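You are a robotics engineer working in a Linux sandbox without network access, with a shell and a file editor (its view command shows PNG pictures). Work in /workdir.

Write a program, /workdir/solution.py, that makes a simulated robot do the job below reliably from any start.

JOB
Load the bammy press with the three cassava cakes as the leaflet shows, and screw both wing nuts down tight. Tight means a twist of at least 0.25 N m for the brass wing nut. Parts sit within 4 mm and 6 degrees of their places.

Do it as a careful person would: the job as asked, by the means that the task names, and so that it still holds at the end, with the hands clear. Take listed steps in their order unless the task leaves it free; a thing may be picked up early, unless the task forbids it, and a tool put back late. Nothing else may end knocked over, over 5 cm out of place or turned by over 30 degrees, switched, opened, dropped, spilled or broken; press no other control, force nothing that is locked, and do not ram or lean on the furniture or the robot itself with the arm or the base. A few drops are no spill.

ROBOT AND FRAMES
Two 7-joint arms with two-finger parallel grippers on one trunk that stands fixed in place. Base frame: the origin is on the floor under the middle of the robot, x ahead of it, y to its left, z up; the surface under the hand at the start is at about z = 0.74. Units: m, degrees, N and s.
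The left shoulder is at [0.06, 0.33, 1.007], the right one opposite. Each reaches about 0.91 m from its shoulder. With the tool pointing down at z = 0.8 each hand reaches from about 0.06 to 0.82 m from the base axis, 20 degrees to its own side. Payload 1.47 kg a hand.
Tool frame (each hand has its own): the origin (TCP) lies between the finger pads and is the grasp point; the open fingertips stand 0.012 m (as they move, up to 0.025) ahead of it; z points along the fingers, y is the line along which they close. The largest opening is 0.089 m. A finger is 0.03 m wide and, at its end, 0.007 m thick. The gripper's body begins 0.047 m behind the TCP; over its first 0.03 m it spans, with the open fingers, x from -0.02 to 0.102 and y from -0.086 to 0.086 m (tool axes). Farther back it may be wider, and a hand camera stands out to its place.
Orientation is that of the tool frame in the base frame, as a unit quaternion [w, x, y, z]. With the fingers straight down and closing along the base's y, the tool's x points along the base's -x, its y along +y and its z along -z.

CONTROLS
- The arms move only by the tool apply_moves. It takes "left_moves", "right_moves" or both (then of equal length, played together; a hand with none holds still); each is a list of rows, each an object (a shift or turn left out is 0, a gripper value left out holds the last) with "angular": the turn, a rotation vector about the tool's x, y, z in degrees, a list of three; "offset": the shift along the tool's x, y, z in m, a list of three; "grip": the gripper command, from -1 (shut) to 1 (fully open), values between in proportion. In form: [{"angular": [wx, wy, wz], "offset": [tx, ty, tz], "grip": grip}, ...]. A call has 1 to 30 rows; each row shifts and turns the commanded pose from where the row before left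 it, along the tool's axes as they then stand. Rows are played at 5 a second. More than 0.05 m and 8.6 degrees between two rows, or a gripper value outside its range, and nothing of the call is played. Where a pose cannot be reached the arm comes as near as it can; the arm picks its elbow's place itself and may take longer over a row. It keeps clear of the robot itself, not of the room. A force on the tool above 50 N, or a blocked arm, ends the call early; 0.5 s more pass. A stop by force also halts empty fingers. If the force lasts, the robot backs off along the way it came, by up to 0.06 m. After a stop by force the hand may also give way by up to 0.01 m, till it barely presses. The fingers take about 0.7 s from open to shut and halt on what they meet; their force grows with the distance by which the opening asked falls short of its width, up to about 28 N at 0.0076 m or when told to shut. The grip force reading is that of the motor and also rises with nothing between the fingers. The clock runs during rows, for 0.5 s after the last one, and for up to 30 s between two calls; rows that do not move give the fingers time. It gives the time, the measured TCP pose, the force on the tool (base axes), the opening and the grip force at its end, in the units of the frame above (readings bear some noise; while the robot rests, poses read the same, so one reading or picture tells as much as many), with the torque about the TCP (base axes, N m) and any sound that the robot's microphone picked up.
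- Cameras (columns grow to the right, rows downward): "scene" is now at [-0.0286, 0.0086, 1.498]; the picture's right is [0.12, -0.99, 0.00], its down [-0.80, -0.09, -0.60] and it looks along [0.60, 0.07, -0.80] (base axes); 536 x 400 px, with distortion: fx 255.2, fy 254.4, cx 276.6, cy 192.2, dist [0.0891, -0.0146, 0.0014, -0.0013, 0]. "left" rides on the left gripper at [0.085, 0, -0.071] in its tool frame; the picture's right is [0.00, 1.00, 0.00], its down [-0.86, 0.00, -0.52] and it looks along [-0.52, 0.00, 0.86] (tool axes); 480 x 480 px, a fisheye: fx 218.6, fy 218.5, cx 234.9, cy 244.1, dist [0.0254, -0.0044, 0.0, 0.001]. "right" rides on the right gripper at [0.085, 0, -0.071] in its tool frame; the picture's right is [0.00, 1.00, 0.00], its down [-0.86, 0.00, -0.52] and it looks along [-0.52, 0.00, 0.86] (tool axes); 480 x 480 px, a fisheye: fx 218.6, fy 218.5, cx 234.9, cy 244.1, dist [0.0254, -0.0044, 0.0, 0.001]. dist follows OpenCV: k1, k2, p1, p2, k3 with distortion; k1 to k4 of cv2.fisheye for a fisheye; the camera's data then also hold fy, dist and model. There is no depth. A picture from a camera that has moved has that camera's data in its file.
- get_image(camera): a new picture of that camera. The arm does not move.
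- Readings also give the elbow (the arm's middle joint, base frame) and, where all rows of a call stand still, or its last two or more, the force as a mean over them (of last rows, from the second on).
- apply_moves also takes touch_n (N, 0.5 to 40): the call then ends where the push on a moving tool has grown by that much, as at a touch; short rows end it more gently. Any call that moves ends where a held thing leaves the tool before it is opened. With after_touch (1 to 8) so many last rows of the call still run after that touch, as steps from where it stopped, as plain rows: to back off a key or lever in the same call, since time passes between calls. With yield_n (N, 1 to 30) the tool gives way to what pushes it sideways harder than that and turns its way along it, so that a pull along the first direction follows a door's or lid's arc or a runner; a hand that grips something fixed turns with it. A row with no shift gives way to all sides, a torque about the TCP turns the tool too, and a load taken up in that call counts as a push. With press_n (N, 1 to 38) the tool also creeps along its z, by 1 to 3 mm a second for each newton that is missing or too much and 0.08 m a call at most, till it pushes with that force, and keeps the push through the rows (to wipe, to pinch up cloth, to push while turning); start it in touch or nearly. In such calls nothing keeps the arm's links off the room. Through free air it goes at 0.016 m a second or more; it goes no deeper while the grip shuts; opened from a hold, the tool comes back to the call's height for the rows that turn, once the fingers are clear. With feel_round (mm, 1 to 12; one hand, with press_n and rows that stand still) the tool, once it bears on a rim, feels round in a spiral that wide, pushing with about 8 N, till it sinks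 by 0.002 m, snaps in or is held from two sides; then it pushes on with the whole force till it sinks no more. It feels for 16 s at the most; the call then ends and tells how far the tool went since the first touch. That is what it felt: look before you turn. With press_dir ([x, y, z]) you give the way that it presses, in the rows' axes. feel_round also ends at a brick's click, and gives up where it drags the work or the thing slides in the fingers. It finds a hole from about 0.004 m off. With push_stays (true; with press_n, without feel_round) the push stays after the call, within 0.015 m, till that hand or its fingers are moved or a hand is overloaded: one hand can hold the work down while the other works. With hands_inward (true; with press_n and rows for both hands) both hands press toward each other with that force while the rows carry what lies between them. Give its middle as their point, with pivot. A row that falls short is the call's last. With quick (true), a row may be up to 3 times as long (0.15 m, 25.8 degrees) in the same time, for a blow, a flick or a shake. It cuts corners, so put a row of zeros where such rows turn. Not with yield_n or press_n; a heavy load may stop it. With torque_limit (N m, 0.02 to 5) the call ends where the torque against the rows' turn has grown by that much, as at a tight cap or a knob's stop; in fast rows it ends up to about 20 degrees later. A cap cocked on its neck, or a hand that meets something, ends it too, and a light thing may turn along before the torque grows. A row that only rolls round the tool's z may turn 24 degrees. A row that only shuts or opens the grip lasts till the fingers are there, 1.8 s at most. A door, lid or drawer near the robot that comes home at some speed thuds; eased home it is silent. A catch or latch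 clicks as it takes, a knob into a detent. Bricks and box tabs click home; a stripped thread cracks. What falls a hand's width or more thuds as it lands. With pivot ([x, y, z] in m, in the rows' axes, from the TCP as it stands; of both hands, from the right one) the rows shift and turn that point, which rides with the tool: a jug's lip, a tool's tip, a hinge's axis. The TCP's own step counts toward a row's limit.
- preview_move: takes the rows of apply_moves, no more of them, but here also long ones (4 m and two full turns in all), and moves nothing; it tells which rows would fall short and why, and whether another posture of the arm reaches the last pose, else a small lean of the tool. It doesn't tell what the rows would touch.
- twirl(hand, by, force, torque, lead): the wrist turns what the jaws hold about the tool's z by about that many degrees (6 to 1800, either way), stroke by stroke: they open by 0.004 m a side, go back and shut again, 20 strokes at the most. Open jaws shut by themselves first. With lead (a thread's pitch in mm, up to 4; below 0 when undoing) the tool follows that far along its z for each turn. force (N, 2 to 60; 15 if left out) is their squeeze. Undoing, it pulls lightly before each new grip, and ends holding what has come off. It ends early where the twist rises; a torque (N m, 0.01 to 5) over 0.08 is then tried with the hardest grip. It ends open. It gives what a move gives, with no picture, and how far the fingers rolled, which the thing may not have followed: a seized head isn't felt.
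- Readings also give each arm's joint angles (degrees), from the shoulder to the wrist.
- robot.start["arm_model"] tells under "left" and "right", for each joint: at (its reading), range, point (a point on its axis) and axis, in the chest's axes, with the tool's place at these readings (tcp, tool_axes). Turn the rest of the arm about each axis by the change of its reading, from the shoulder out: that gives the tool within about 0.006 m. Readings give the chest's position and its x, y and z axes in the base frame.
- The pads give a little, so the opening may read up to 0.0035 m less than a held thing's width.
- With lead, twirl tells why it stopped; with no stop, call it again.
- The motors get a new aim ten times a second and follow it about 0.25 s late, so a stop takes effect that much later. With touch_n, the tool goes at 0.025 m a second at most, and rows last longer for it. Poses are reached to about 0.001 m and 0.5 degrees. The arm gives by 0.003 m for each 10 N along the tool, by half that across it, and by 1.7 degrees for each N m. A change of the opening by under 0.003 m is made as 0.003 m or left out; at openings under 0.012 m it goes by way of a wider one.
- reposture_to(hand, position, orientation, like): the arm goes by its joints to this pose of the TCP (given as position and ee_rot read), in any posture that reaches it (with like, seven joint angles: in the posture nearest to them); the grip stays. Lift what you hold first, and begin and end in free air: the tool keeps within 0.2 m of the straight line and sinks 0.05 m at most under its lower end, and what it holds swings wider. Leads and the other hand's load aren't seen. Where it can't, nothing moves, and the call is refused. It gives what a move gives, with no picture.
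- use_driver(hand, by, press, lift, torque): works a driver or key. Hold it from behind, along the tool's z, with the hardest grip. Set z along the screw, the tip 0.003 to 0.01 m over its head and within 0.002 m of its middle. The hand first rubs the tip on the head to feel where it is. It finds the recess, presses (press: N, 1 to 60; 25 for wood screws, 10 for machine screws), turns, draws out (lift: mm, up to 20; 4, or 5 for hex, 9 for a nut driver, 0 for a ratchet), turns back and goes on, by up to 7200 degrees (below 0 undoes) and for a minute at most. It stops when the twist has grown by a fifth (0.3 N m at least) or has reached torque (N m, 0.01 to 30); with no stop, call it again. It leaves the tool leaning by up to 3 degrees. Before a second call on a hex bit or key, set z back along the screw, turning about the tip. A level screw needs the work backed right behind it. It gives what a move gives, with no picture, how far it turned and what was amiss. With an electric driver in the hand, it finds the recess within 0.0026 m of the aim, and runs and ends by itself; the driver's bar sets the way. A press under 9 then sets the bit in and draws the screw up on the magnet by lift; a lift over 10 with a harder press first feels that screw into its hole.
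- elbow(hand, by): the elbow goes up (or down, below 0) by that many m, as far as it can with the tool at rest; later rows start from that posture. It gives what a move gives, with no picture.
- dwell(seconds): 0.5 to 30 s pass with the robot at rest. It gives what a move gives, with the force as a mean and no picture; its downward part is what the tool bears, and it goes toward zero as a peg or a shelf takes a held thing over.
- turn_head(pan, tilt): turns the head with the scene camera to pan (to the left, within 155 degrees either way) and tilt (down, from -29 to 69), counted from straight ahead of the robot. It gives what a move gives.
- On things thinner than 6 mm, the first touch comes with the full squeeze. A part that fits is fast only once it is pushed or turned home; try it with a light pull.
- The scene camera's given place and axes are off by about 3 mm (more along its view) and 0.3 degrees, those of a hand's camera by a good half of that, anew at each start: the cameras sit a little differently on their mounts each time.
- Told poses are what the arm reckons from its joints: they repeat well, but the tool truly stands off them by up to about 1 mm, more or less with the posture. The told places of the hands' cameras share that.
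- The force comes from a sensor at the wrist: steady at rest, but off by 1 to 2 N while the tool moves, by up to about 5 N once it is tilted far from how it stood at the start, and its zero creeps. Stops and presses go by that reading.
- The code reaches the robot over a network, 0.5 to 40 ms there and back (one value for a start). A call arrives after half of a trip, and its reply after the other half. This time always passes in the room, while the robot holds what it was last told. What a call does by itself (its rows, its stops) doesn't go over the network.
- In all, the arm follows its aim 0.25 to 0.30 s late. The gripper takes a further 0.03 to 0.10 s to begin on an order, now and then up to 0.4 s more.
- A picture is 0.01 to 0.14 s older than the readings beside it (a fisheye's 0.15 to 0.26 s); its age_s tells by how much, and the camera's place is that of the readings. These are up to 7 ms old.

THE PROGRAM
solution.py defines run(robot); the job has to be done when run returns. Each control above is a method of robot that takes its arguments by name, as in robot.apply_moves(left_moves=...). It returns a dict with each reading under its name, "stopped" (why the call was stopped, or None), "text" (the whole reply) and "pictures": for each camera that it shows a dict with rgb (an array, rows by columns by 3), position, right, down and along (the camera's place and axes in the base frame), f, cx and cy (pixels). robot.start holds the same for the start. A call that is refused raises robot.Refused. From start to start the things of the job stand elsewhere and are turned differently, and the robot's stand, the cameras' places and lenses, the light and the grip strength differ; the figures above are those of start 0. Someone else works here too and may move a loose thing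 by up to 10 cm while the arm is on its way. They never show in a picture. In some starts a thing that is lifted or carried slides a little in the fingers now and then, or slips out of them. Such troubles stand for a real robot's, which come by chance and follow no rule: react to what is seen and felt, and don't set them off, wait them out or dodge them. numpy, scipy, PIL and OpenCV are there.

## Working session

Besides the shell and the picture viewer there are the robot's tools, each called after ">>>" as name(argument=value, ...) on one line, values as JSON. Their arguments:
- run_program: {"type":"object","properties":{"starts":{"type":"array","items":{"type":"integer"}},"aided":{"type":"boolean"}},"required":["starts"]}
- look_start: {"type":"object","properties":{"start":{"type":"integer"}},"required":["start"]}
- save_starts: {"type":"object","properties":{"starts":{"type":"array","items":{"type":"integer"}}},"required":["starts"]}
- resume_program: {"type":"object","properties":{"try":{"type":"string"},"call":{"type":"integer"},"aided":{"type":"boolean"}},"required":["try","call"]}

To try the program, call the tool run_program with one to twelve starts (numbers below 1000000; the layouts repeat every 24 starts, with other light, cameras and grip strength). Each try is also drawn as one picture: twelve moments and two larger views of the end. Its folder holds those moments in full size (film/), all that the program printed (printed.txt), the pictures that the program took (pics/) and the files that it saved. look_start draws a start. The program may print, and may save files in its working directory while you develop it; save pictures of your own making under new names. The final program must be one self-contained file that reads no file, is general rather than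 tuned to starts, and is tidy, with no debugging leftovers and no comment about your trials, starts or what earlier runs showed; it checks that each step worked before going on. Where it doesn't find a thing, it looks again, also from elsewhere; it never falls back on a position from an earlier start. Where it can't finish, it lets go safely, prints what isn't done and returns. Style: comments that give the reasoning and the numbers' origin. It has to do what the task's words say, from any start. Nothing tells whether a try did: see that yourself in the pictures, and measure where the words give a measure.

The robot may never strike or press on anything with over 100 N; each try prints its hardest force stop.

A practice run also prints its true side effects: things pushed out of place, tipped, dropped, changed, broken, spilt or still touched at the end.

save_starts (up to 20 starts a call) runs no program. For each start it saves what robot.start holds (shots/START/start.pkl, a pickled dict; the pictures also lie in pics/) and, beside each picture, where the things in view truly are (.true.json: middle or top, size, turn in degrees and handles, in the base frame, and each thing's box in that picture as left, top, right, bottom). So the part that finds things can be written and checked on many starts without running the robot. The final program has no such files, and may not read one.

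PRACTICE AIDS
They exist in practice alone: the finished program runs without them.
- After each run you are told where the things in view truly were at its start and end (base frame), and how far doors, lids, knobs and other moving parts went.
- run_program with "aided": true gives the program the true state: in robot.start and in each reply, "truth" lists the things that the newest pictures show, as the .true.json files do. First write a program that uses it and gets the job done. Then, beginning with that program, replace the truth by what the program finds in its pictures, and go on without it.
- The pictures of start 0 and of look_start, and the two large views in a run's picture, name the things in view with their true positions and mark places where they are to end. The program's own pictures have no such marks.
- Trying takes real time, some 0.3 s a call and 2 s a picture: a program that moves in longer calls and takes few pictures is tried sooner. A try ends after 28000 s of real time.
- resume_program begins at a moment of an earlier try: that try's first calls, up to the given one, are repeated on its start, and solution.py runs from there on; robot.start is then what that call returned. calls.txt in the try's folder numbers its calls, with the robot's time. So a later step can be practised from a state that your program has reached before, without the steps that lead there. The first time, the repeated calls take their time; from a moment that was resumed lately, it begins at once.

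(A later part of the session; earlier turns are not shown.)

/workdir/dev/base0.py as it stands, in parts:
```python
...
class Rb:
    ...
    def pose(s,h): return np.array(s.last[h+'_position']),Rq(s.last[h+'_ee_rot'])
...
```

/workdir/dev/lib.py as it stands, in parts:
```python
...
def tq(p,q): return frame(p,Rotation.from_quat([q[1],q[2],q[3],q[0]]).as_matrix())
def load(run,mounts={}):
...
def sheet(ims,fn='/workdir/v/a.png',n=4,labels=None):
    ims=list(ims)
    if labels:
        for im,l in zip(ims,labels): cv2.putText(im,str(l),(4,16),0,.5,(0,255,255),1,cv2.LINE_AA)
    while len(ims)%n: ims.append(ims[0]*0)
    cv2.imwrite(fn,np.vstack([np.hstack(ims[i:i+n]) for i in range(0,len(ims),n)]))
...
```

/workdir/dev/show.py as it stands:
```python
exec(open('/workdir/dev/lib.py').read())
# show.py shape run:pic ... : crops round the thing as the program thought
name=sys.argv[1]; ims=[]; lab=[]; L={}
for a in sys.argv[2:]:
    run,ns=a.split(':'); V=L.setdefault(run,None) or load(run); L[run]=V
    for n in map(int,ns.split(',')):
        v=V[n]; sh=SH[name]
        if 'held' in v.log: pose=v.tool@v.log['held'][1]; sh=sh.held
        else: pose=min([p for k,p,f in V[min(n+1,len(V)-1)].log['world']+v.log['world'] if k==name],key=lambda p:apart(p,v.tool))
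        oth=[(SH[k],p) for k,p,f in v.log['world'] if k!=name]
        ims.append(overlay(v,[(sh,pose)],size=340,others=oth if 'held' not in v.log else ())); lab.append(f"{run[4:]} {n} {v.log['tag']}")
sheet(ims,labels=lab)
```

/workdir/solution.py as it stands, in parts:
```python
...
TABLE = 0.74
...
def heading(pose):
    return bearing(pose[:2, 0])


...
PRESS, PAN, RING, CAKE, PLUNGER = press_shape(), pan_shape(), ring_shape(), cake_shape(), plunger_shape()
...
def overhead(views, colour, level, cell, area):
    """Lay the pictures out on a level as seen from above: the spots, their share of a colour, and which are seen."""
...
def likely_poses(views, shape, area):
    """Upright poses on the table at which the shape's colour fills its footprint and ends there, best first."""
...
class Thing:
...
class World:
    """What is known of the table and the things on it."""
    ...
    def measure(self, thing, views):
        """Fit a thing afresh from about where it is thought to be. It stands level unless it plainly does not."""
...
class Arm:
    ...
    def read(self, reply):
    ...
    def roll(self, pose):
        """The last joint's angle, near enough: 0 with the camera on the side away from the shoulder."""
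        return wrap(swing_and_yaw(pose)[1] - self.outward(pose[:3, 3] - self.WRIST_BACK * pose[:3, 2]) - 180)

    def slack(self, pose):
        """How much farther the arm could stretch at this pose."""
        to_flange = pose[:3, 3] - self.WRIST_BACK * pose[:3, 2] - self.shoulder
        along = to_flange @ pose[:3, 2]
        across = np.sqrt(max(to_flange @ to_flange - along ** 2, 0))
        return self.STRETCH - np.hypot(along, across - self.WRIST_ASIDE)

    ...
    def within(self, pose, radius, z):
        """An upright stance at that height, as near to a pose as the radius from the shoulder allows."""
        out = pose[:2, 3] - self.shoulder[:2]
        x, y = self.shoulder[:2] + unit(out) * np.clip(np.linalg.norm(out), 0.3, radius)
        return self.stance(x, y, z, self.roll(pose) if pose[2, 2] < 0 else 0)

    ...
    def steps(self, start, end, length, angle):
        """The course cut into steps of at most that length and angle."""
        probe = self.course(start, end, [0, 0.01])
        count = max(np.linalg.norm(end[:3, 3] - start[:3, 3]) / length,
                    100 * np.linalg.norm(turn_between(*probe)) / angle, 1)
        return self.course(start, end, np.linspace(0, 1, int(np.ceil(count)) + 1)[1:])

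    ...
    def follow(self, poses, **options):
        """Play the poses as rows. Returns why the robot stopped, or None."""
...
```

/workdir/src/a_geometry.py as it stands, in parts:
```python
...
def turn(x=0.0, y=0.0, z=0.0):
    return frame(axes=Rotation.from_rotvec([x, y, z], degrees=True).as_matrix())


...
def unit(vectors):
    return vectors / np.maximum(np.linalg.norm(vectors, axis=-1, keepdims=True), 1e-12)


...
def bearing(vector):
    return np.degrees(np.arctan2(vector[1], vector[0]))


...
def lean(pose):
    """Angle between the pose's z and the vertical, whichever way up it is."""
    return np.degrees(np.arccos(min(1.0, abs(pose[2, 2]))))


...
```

View /workdir/v/a.png

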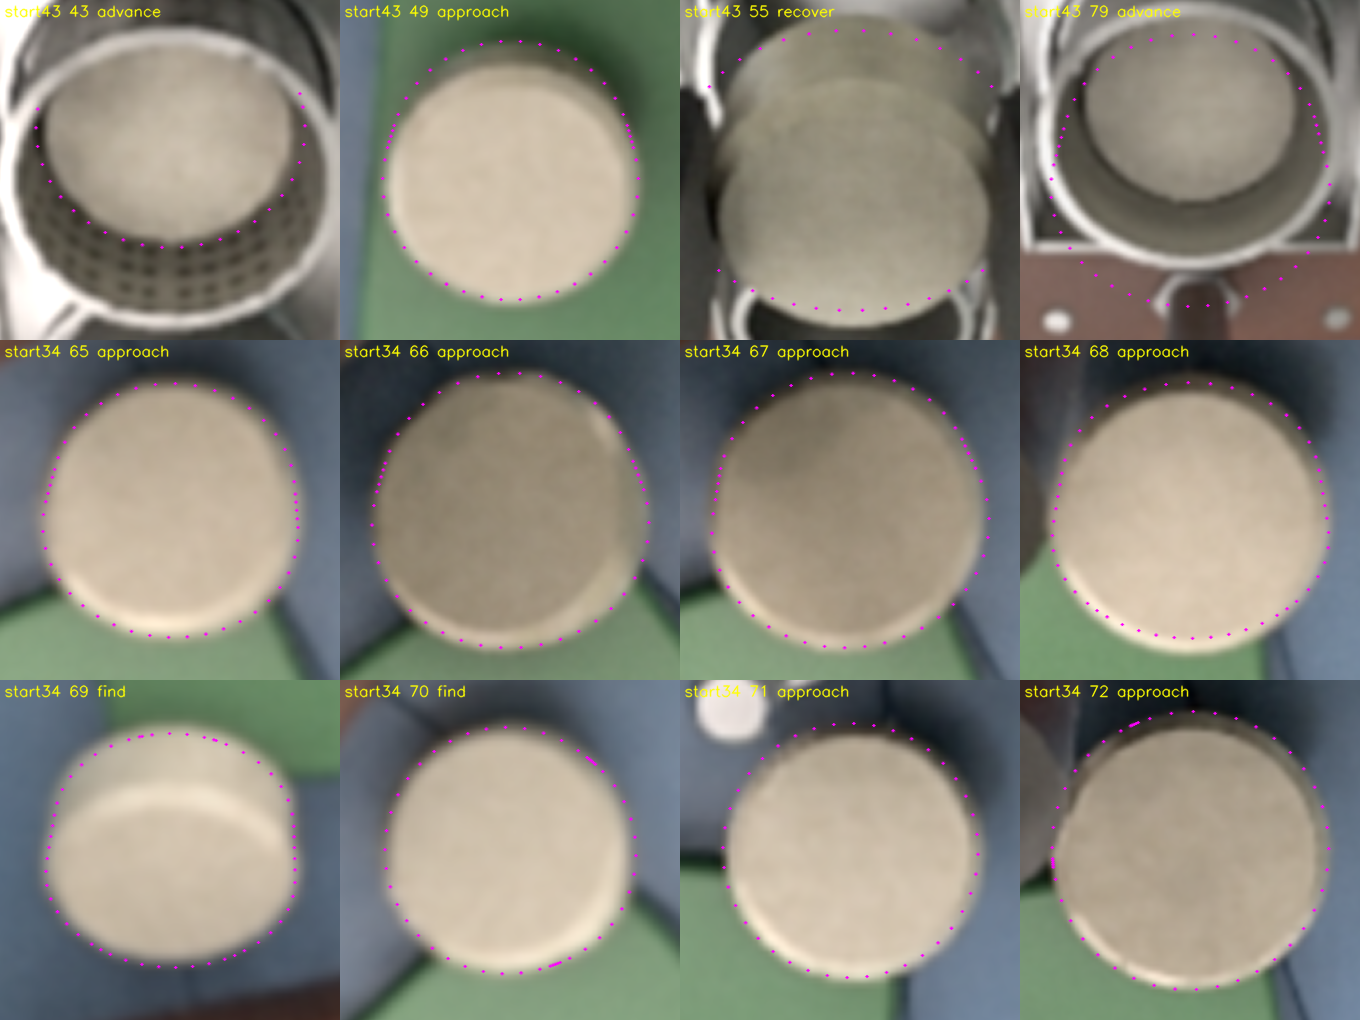

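```bash
cd /workdir; cat > dev/x_stuck.py <<'E'

def run(robot):
    arm=Arm(robot,'right') if 'arm_model' in robot.start else None
    if arm is None:
        arm=Arm.__new__(Arm); arm.robot=robot; arm.side='right'; arm.sign=-1; arm.bias=np.eye(4); arm.shoulder=np.array([.06,-.33,1.007]); arm.read(robot.start)
    np.set_printoptions(precision=3,suppress=True)
    print(robot.start['text'][:900])
    goal=arm.within(arm.pose,.6,.97); print(arm.pose,goal,arm.roll(arm.pose),arm.slack(arm.pose))
    arm.follow(arm.steps(arm.pose,goal,.04,7.5)); print(arm.reply['text'][:900])
E
cat src/[a-e]_*.py dev/x_stuck.py > solution.py
cat > dev/t2.py <<'E'
exec(open('/workdir/dev/lib.py').read())
V=load('014_start34')[:8]
W=World(V); print(W.area)
spots,share,seen=overhead(V,'brown',TABLE+.03,.004,W.area)
print([(p[:2,3],heading(p)) for p in likely_poses(V,PRESS,W.area)])
for p in likely_poses(V,PRESS,W.area): t=Thing(PRESS,p); print(W.measure(t,V),t.pose[:2,3])
ims=[cv2.resize(np.clip(v.image,0,255).astype(np.uint8)[...,::-1],(340,340)) for v in V[5:8]]
m=cv2.resize((share*200+seen*50).astype(np.uint8)[::-1,::-1],(340,340)); ims.append(cv2.cvtColor(m,cv2.COLOR_GRAY2BGR)); sheet(ims)
E
python dev/t2.py
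```

```text
(array([ 0.28  , -0.5456]), array([1.09  , 0.8744]))
[(array([0.636 , 0.1624]), np.float64(89.99999999999999))]
0.48717948717948717 [0.6364 0.1673]
```

>>> resume_program(try="014_start43", call=394)

```text
start 43: the program ran to its end; ended at 532 s after 1 calls; force stops 0; side effects: none; picture: runs/016_start43/film.png
truly, at the start (base frame, m): drip pan middle [0.408, 0.337, 0.749], turned 57.0 degrees; pierced ring middle [0.623, 0.408, 0.759], turned 151.0 degrees; cassava cake middle [0.414, -0.129, 0.763], turned -147.0 degrees; wooden plunger middle [0.619, -0.204, 0.763], turned -179.0 degrees; pierced ring middle [0.756, 0.414, 0.759], turned 63.0 degrees; cassava cake middle [0.742, -0.356, 0.751], turned 89.0 degrees; wooden plunger middle [0.745, -0.248, 0.763], turned 126.0 degrees; pierced ring middle [0.671, 0.319, 0.759], turned 88.0 degrees; cassava cake middle [0.386, 0.001, 0.751], turned -131.0 degrees; wooden plunger middle [0.902, -0.213, 0.763], turned -106.0 degrees; press bar middle [0.718, 0.07, 0.751], turned -90.0 degrees; brass wing nut middle [0.67, 0.052, 0.752], turned -74.0 degrees; brass wing nut middle [0.697, -0.169, 0.752], turned 104.0 degrees; cassava board middle [0.422, -0.168, 0.746], turned -96.0 degrees
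truly, at the end (base frame, m): drip pan middle [0.588, 0.069, 0.779], turned 90.0 degrees; pierced ring middle [0.588, 0.146, 0.793], turned -13.0 degrees; cassava cake middle [0.587, 0.069, 0.785], turned -142.0 degrees; wooden plunger middle [0.619, -0.204, 0.763], turned -179.0 degrees; pierced ring middle [0.587, -0.007, 0.793], turned -148.0 degrees; cassava cake middle [0.587, -0.008, 0.785], turned 122.0 degrees; wooden plunger middle [0.745, -0.248, 0.763], turned 126.0 degrees; pierced ring middle [0.588, 0.069, 0.793], turned 73.0 degrees; cassava cake middle [0.588, 0.147, 0.785], turned -13.0 degrees; wooden plunger middle [0.462, 0.088, 0.763], turned -106.0 degrees; press bar middle [0.718, 0.07, 0.751], turned -90.0 degrees; brass wing nut middle [0.67, 0.052, 0.752], turned -74.0 degrees; brass wing nut middle [0.697, -0.169, 0.752], turned 104.0 degrees; cassava board middle [0.422, -0.168, 0.746], turned -96.0 degrees; leaflet middle [0.866, 0.08, 0.873], turned -84.0 degrees
t: 531.1
left_position: [0.36, 0.4998, 1.0003]
left_ee_rot: [0.0, 0.967, 0.255, 0.0]
left_contact_force: [0.2, -0.5, 0.3]
left_ft_torque: [0.08, 0.02, 0.03]
left_gripper_width: 0.0689
left_grasp_force: 0.0
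left_joint angles: [-29.2, -25.6, -0.3, 136.1, -0.1, 69.5, 0.1]
left_elbow: [-0.0088, 0.2919, 1.2941]
right_position: [0.4511, 0.0846, 0.9448]
right_ee_rot: [-0.014, 0.997, 0.06, 0.056]
right_contact_force: [1.1, -0.2, 0.2]
right_ft_torque: [0.02, 0.15, -0.01]
right_gripper_width: 0.0336
right_grasp_force: 0.0
right_joint angles: [42.4, 64.4, 37.4, 23.8, 142.4, -91.0, -130.4]
right_elbow: [0.2468, -0.1161, 1.096]
right hand out of reach, approached as far as the arm can: row 6 (row 6: the arm is stretched; short by 0.025 m and 7.0 degrees)
right joints allow a turn about the tool's z of: [310.0, -50.0]
chest position: [0.0, 0.0, 1.0071]
chest axes: [[1.0, 0.0, 0.0], [0.0, 1.0, -0.0001]
[[ 0.987  0.121  0.11   0.451]
 [ 0.118 -0.992  0.035  0.085]
 [ 0.113 -0.021 -0.993  0.945]
 [ 0.     0.     0.     1.   ]] [[ 0.996  0.095  0.     0.451]
 [ 0.095 -0.996  0.     0.085]
 [ 0.     0.    -1.     0.97 ]
 [ 0.     0.     0.     1.   ]] -41.24113882589347 0.1476163224865974
t: 531.8
left_position: [0.3599, 0.4998, 1.0003]
left_ee_rot: [0.0, 0.967, 0.255, 0.0]
left_contact_force: [0.3, -0.7, 0.4]
left_ft_torque: [0.1, 0.03, 0.03]
left_gripper_width: 0.0689
left_grasp_force: 0.2
left_joint angles: [-29.2, -25.6, -0.3, 136.0, -0.1, 69.5, 0.1]
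left_elbow: [-0.0088, 0.2919, 1.2941]
right_position: [0.4507, 0.0847, 0.945]
right_ee_rot: [-0.013, 0.997, 0.06, 0.056]
right_contact_force: [1.3, -0.2, 0.3]
right_ft_torque: [0.02, 0.18, 0.0]
right_gripper_width: 0.0336
right_grasp_force: 0.1
right_joint angles: [42.5, 64.3, 37.4, 23.9, 142.4, -91.0, -130.3]
right_elbow: [0.2468, -0.1161, 1.096]
right hand out of reach, approached as far as the arm can: row 1 (row 1: the arm is stretched; short by 0.025 m and 7.0 degrees)
right joints allow a turn about the tool's z of: [310.0, -50.0]
chest position: [0.0, 0.0, 1.0071]
chest axes: [[1.0, 0.0, 0.0], [0.0, 1.0, 0.0], [0.0
```

View /workdir/v/a.png

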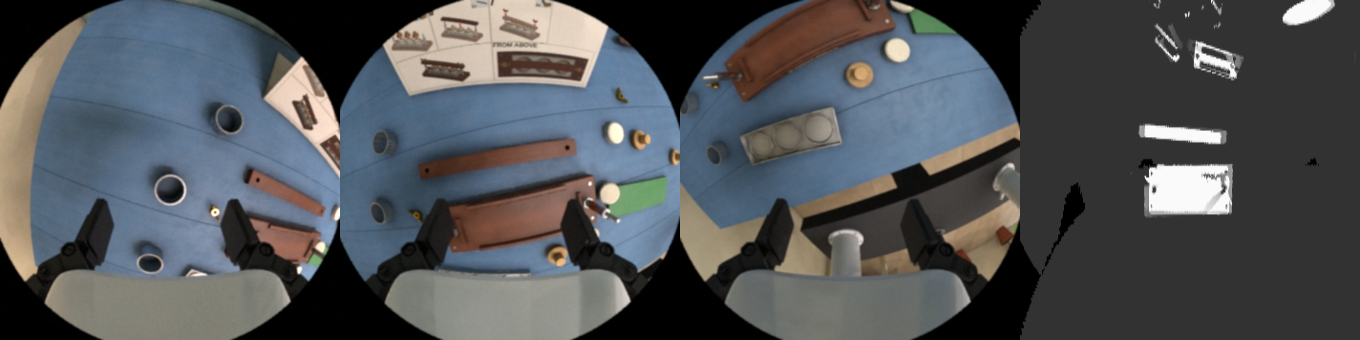

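```bash
cd /workdir; cat > dev/t3.py <<'E'
exec(open('/workdir/dev/lib.py').read())
S=pickle.load(open('shots/0/start.pkl','rb')); m=S['arm_model']['left']
P=np.array(m['point']); print(np.linalg.norm(np.diff(P,axis=0),axis=1), m['range'])
class R: start=S
A={s:Arm(R,s) for s in('left','right')}
def bend(self,pose):
    to_flange = pose[:3, 3] - self.WRIST_BACK * pose[:3, 2] - self.shoulder
    wrist = to_flange - self.WRIST_ASIDE * unit(to_flange - (to_flange @ pose[:3, 2]) * pose[:3, 2])
    dip = np.degrees(np.arccos(min(1, np.linalg.norm(wrist) / self.STRETCH)) - np.arcsin(unit(wrist)[2]))
    fore = turn(z=bearing(wrist)) @ turn(y=dip)
    _, aside, below = -np.degrees(np.arcsin(pose[:3, 2] @ fore[:3, :3]))
    return below,aside
for run in ['014_start43','014_start28','014_start34','013_start26']:
    for l in pickle.load(open(f'runs/{run}/log.pkl','rb')):
        h=l['hand']; T=tq(l['last'][h+'_position'],l['last'][h+'_ee_rot']); q=l['last'][h+'_joint angles']
        if lean(T)>30 or np.random.rand()<.02: print(run[4:],h,T[:3,3].round(2),'lean %.0f'%lean(T),'bend %.0f %.0f'%bend(A[h],T),'q5 %.0f q6 %.0f q7 %.0f roll %.0f'%(*q[4:],A[h].roll(T)*A[h].sign))
E
python dev/t3.py | cut -c1-200 | awk 'NR<3 || NR%2==0' | head -24
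```

```text
[0.     0.293  0.0525 0.3511 0.     0.1232] [[-175.0, 175.0], [-116.0, 118.0], [-175.0, 175.0], [-3.0, 181.0], [-175.0, 175.0], [-95.0, 178.0], [-175.0, 175.0]]
start43 right [ 0.8  -0.24  0.87] lean 48 bend 2 -7 q5 9 q6 -7 q7 -22 roll -10
start43 right [ 0.89 -0.22  0.81] lean 36 bend 39 -4 q5 6 q6 28 q7 -13 roll -8
start28 right [ 0.72 -0.01  0.89] lean 36 bend 23 7 q5 -11 q6 15 q7 22 roll 12
start28 right [0.79 0.   0.81] lean 36 bend 28 6 q5 -10 q6 18 q7 18 roll 10
start34 left [0.79 0.45 0.88] lean 36 bend 23 6 q5 10 q6 14 q7 -20 roll -12
start34 left [0.86 0.45 0.81] lean 36 bend 29 6 q5 8 q6 19 q7 -18 roll -10
start26 left [0.81 0.3  0.87] lean 46 bend 4 -2 q5 -0 q6 -5 q7 4 roll 3
start26 left [0.89 0.3  0.81] lean 46 bend 17 -2 q5 0 q6 5 q7 4 roll 3
start26 right [ 0.81 -0.36  0.87] lean 46 bend 6 -2 q5 2 q6 -4 q7 -6 roll -3
start26 right [ 0.9  -0.36  0.81] lean 46 bend 17 -1 q5 2 q6 6 q7 -5 roll -2
start26 left [0.75 0.08 0.81] lean 36 bend 50 36 q5 26 q6 64 q7 -96 roll -86
```

```bash
cd /workdir; python dev/show.py plunger 014_start28:61,62,69,74; cp v/a.png v/b1.png; python dev/show.py ring 014_start28:41,42 014_start43:36,37; cp v/a.png v/b2.png; python dev/show.py bar 014_start28:83,86,87,88; python -c "
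import cv2,numpy as np
cv2.imwrite('v/a.png',np.vstack([cv2.imread(f'v/{n}.png') for n in('b1','b2','a')]))"; grep -A1 "pic 74\|pic 8[367] " runs/014_start28/debug.txt | cut -c1-150;  grep -B4 "pic 74" runs/014_start28/debug.txt | cut -c1-150
```

```text
      pic 74 take right #351 t=481
   held 0.23 seen-thought 0.5 0.3 -0.5 | -0.2 -0.0 -0.0 | true-thought 2.8 0.5 14.4 tilt 1 w 23.6 sq 28.7
--
      pic 83 take left #401 t=547
   held 0.62 seen-thought -1.9 -0.5 -2.3 | -0.1 -2.2 -1.9 | true-thought -0.9 -2.9 1.7 tilt 8 w 35.5 sq 28.0
--
      pic 86 take left #420 t=571
   held 0.87 seen-thought 0.0 -0.0 -1.0 | 0.0 0.0 -0.1 | true-thought -0.1 -0.5 -0.2 tilt 0 w 34.0 sq 28.0
      pic 87 insert left #423 t=575
   held 0.62 seen-thought -0.8 0.2 0.5 | -0.2 -4.3 -0.3 | true-thought -0.4 -0.3 0.9 tilt 0 w 34.0 sq 28.0
      pic 73 approach right #345 t=474
   measured 0.81 plunger 647.9 -269.9 762.8 yaw -0.5 lean 0 | err -3.1 1.1 -0.2 yaw 100 tilt 0
   down #347 t 478 w 40.5 sq 0.0 F 0.3 -0.1 0.1 T 0.01 0.02 0.02 err -0.5 0.4 -0.6 | 0.1 -0.0 -0.0  
   shut #348 t 479 w 24.0 sq 27.8 F 0.0 0.3 0.4 T -0.07 0.01 0.01 err -0.9 0.4 -0.6 | -0.0 -0.0 -0.0  
      pic 74 take right #351 t=481
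```

View /workdir/v/a.png

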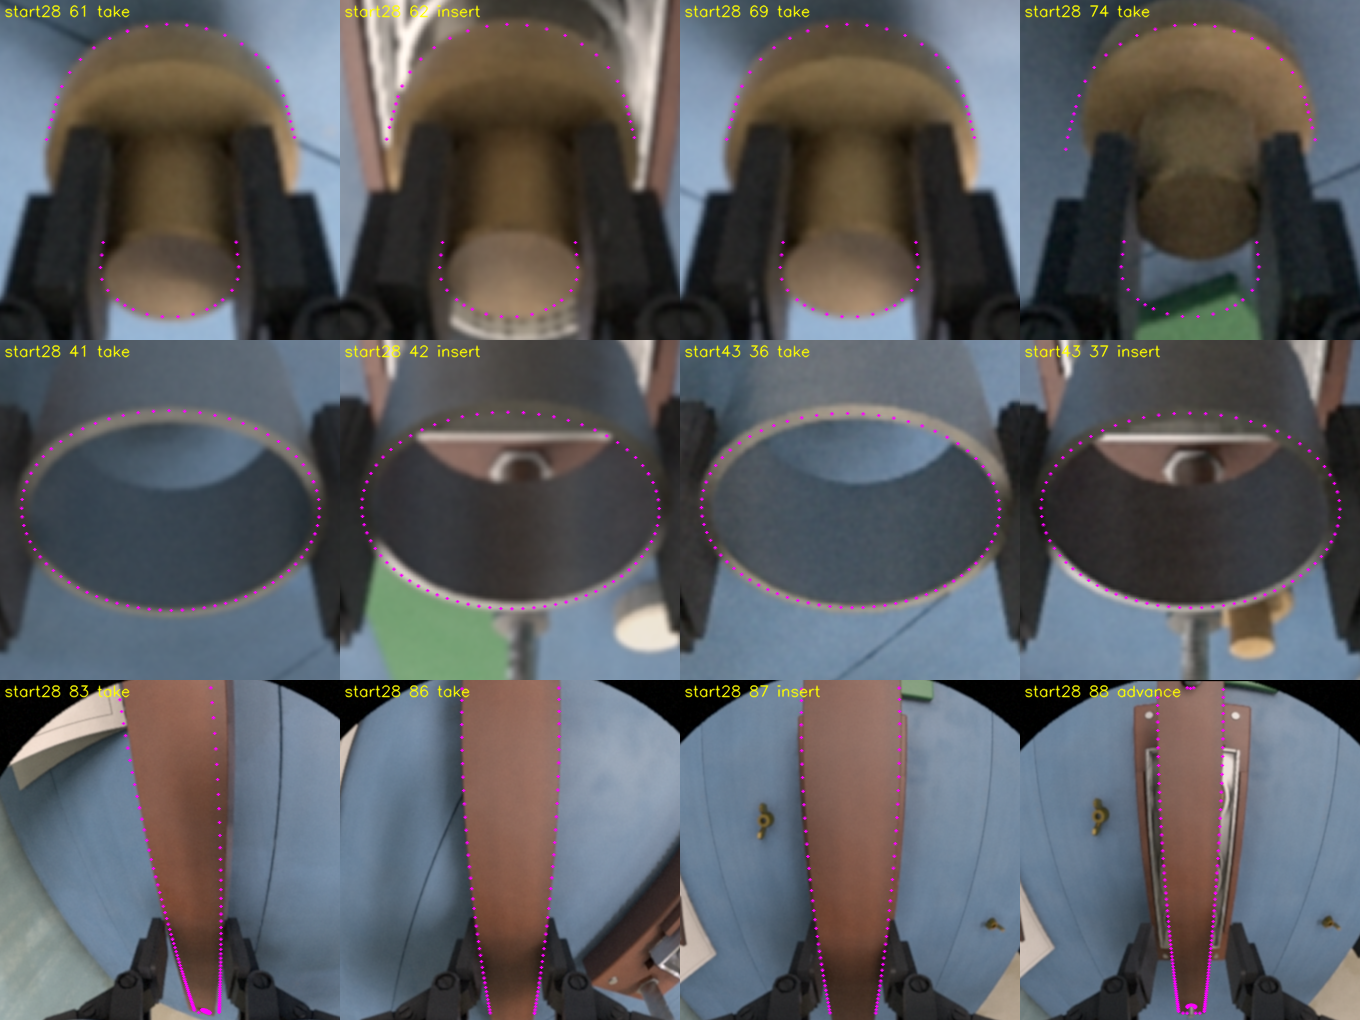

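```bash
cd /workdir; grep -A24 "pic 95 " runs/014_start28/debug.txt | grep -v "over\|pic" | cut -c1-175; grep "tighten\|stroke 1[12]" runs/014_start28/debug.txt | tail -22 | cut -c1-100 | awk 'NR>6'; grep -h align runs/014*/debug.txt | awk '{print $2,$3,$4,$5,$6,$7}' | tr '\n' ';' | cut -c1-1500
```

```text
   held 0.81 seen-thought 2.1 0.5 -2.3 | -0.3 -0.4 0.6 | true-thought 1.0 -0.0 -0.7 tilt 0 w 18.0 sq 27.5
   held 0.81 seen-thought 0.8 0.1 -1.1 | -0.1 -0.6 0.4 | true-thought -1.8 -0.4 1.8 tilt 0 w 18.0 sq 28.1
   align 0.86 71 [-0.34 -0.14]
   lowered #543 t 748 w 18.0 sq 28.4 F -0.3 -0.1 0.3 T 0.02 -0.01 0.00 err 0.1 -0.0 8.6 | 0.1 0.1 -0.2 stopped in row 3 (left hand): the force on the too 
   pressed #544 t 749 w 18.0 sq 27.8 F -0.5 0.8 5.2 T 0.05 -0.02 0.00 err 0.4 -0.3 8.5 | -0.2 0.1 -0.2  
   pulled #545 t 751 w 18.0 sq 27.8 F 0.1 0.0 0.5 T -0.01 -0.03 0.00 err 0.2 -0.3 8.6 | 0.2 -0.0 -0.2  
   held 0.79 seen-thought 0.7 -0.1 -0.3 | 0.1 -1.2 0.2 | true-thought -1.8 -0.8 3.0 tilt 0 w 18.0 sq 27.9
   align 0.98 58 [0.09 0.01]
   lowered #550 t 755 w 18.0 sq 27.3 F 0.1 -0.3 0.3 T 0.05 -0.02 0.00 err 0.7 -0.1 8.9 | -0.1 0.1 0.0 stopped in row 3 (left hand): the force on the too 
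   pressed #551 t 756 w 18.0 sq 27.9 F -2.3 1.1 5.9 T 0.06 0.06 0.02 err 0.9 -0.2 8.9 | -0.1 0.2 0.0  
   pulled #552 t 758 w 18.0 sq 27.4 F -0.1 -0.2 -0.2 T 0.02 -0.04 0.00 err 0.3 -0.2 9.4 | -0.1 0.1 0.0  
   held 0.81 seen-thought -0.1 0.1 -0.2 | -0.0 -1.3 0.3 | true-thought -3.0 -0.4 3.1 tilt 0 w 18.0 sq 28.1
   align 1.00 58 [-0.32 -0.07]
   lowered #557 t 762 w 18.0 sq 28.2 F 0.0 0.1 0.1 T 0.04 -0.03 0.02 err 0.4 1.0 4.0 | -0.1 0.1 0.0 stopped in row 6 (left hand): the force on the too 
   pressed #558 t 764 w 18.0 sq 27.4 F -3.5 2.7 5.2 T 0.10 0.05 0.00 err 0.5 1.0 3.9 | -0.0 0.3 0.0  
   pulled #559 t 765 w 18.0 sq 27.9 F -0.2 0.1 0.3 T 0.02 -0.06 0.01 err 0.4 1.0 4.0 | -0.1 0.1 0.0 stopped in row 3 (left hand): the force on the too 
   stroke 0 #560 t 767 w 18.0 sq 28.0 F -2.4 2.8 3.7 T 0.06 -0.01 0.04 err -2.0 -2.6 0.1 | 0.1 -0.1 0.4  
   stroke 1 #565 t 776 w 18.0 sq 27.6 F -5.0 -5.3 1.6 T -0.09 0.06 0.04 err -3.1 -5.4 -0.8 | -0.3 0.3 0.5  
   tighten #517 t 717 w 17.2 sq 28.0 F -3.5 0.8 5.4 T 0.08 0.02 -0.04   
   tighten #518 t 718 w 17.2 sq 27.9 F -2.5 0.3 5.2 T 0.03 0.05 -0.07   
   tighten #519 t 719 w 16.8 sq 27.8 F -3.5 1.0 5.4 T 0.09 0.02 0.02   
   tighten #520 t 720 w 16.8 sq 27.4 F -3.2 -0.3 5.1 T 0.01 0.04 0.13   
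   tighten #521 t 722 w 17.2 sq 27.9 F -3.3 -0.1 5.1 T -0.19 0.00 0.51   
   stroke 11 #615 t 859 w 18.0 sq 28.2 F -0.6 -0.2 0.6 T 0.00 0.05 -0.07 err -3.5 -5.7 -6.4 | -0.1 0
   tighten #616 t 860 w 18.0 sq 28.4 F 0.1 -0.5 0.1 T 0.02 0.06 0.09   
   tighten #617 t 861 w 18.0 sq 28.3 F -0.1 -0.7 0.4 T 0.10 -0.01 0.10   
   tighten #618 t 862 w 18.0 sq 27.8 F -0.2 -0.3 0.3 T 0.13 0.02 0.09   
   tighten #619 t 864 w 18.0 sq 27.5 F 0.6 -0.3 0.0 T 0.12 0.02 0.22   
   tighten #620 t 865 w 18.0 sq 28.7 F 0.8 -0.5 0.0 T 0.05 0.09 0.27   
   tighten #621 t 866 w 18.0 sq 27.9 F 0.1 -0.7 0.1 T 0.25 0.02 0.18   
   tighten #622 t 867 w 18.0 sq 27.9 F -0.9 -0.3 2.6 T 0.21 0.07 0.23   
   tighten #623 t 868 w 18.0 sq 27.6 F -1.9 1.4 3.3 T 0.08 0.15 0.38   
   tighten #624 t 869 w 18.0 sq 27.5 F -3.4 1.4 3.7 T 0.29 0.11 0.36   
   tighten #625 t 870 w 18.4 sq 28.4 F -3.6 1.6 3.8 T 0.31 0.08 0.46   
0.00 0 [0. 0.]  ;0.94 105 [-0.31 0.9 ] ;1.00 88 [ 0.47 -1.25] ;0.93 122 [-0.13 -0.27]  ;0.00 0 [0. 0.]  ;0.92 66 [0.05 0.06]  ;0.97 109 [0.08 0.49]  ;0.97 158 [ 0.25 -0.26] ;0.90 73 [-0.6 0. ] ;1.00 66 [0.12 0.57]  ;0.77 104 [-0.18 -0.81]  ;0.82 199 [0.05 0.07]  ;0.92 114 [0.3 0.13]  ;0.98 202 [-0.01 0.1 ] ;1.00 38 [-1.04 0. ] ;0.92 136 [-1.02 0.72]  ;0.84 120 [-0.42 -0.26]  ;0.82 148 [0.09 0.02]  ;0.94 130 [0.16 0.34]  ;0.98 154 [-0.01 -0.26]  ;0.95 118 [0.52 0.59]  ;0.96 147 [-0.42 -0.24]  ;0.70 60 [-0.06 -0. ] ;0.98 160 [-0.03 -0.11]  ;0.83 109 [ 0.06 -0. ];0.86 71 [-0.34 -0.14]  ;0.98 58 [0.09 0.01]  ;1.00 58 [-0.32 -0.07]  ;0.89 38 [-0.55 -0.36]  ;0.90 113 [0.1 0.41]  ;0.00 0 [0. 0.]  ;0.97 66 [ 0.04 -0.3 ];0.82 110 [ 0.25 -0.55] ;0.95 202 [-0.14 0.01]  ;0.93 101 [0.88 1.06]  ;0.96 109 [-0.36 -0.03]  ;1.00 38 [-1.72 0.01]  ;1.00 66 [-0.57 0.18]  ;0.78 113 [-0.49 -0.82]  ;0.83 199 [ 0.05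 -0.14] ;0.89 148 [0.35 1.49]  ;0.97 91 [-0.31 -1.11]  ;0.70 138 [-1.28 0.68]  ;1.00 102 [-1.03 0.06]  ;0.72 138 [-0.17 0.64]  ;1.00 102 [ 0.19 -0.34] ;0.75 138 [-0.47 -0.1 ] ;0.99 102 [0.3 0.14]  ;0.91 148 [-0.17 1.36]  ;1.00 90 [-0.06 -1.52]  ;0.88 148 [0.56 1.04]  ;0.98 91 [-0.41 -0.83]  ;0.88 148 [-0.08 1.21]  ;1.00 91 [-0.01 -0.96]  ;0.91 148 [0.56 0.93]  ;1.00 91 [-0.54 -1.2 ] ;0.86 148 [0.49 1.29]  ;0.98 91 [-0.54 -1.17]  ;0.92 148 [0.18 0.95]  ;0.99 91 [ 0.03 -1.19] ;0.89 148 [0.14 1.5 ] ;0.99 91 [-0.23 -1.3 ] ;0.00 0 [0. 0.]  ;0.89 91 [-0.19 0.38]  ;0.00 0 [0. 0.]  ;0.92 66 [ 0.12
```

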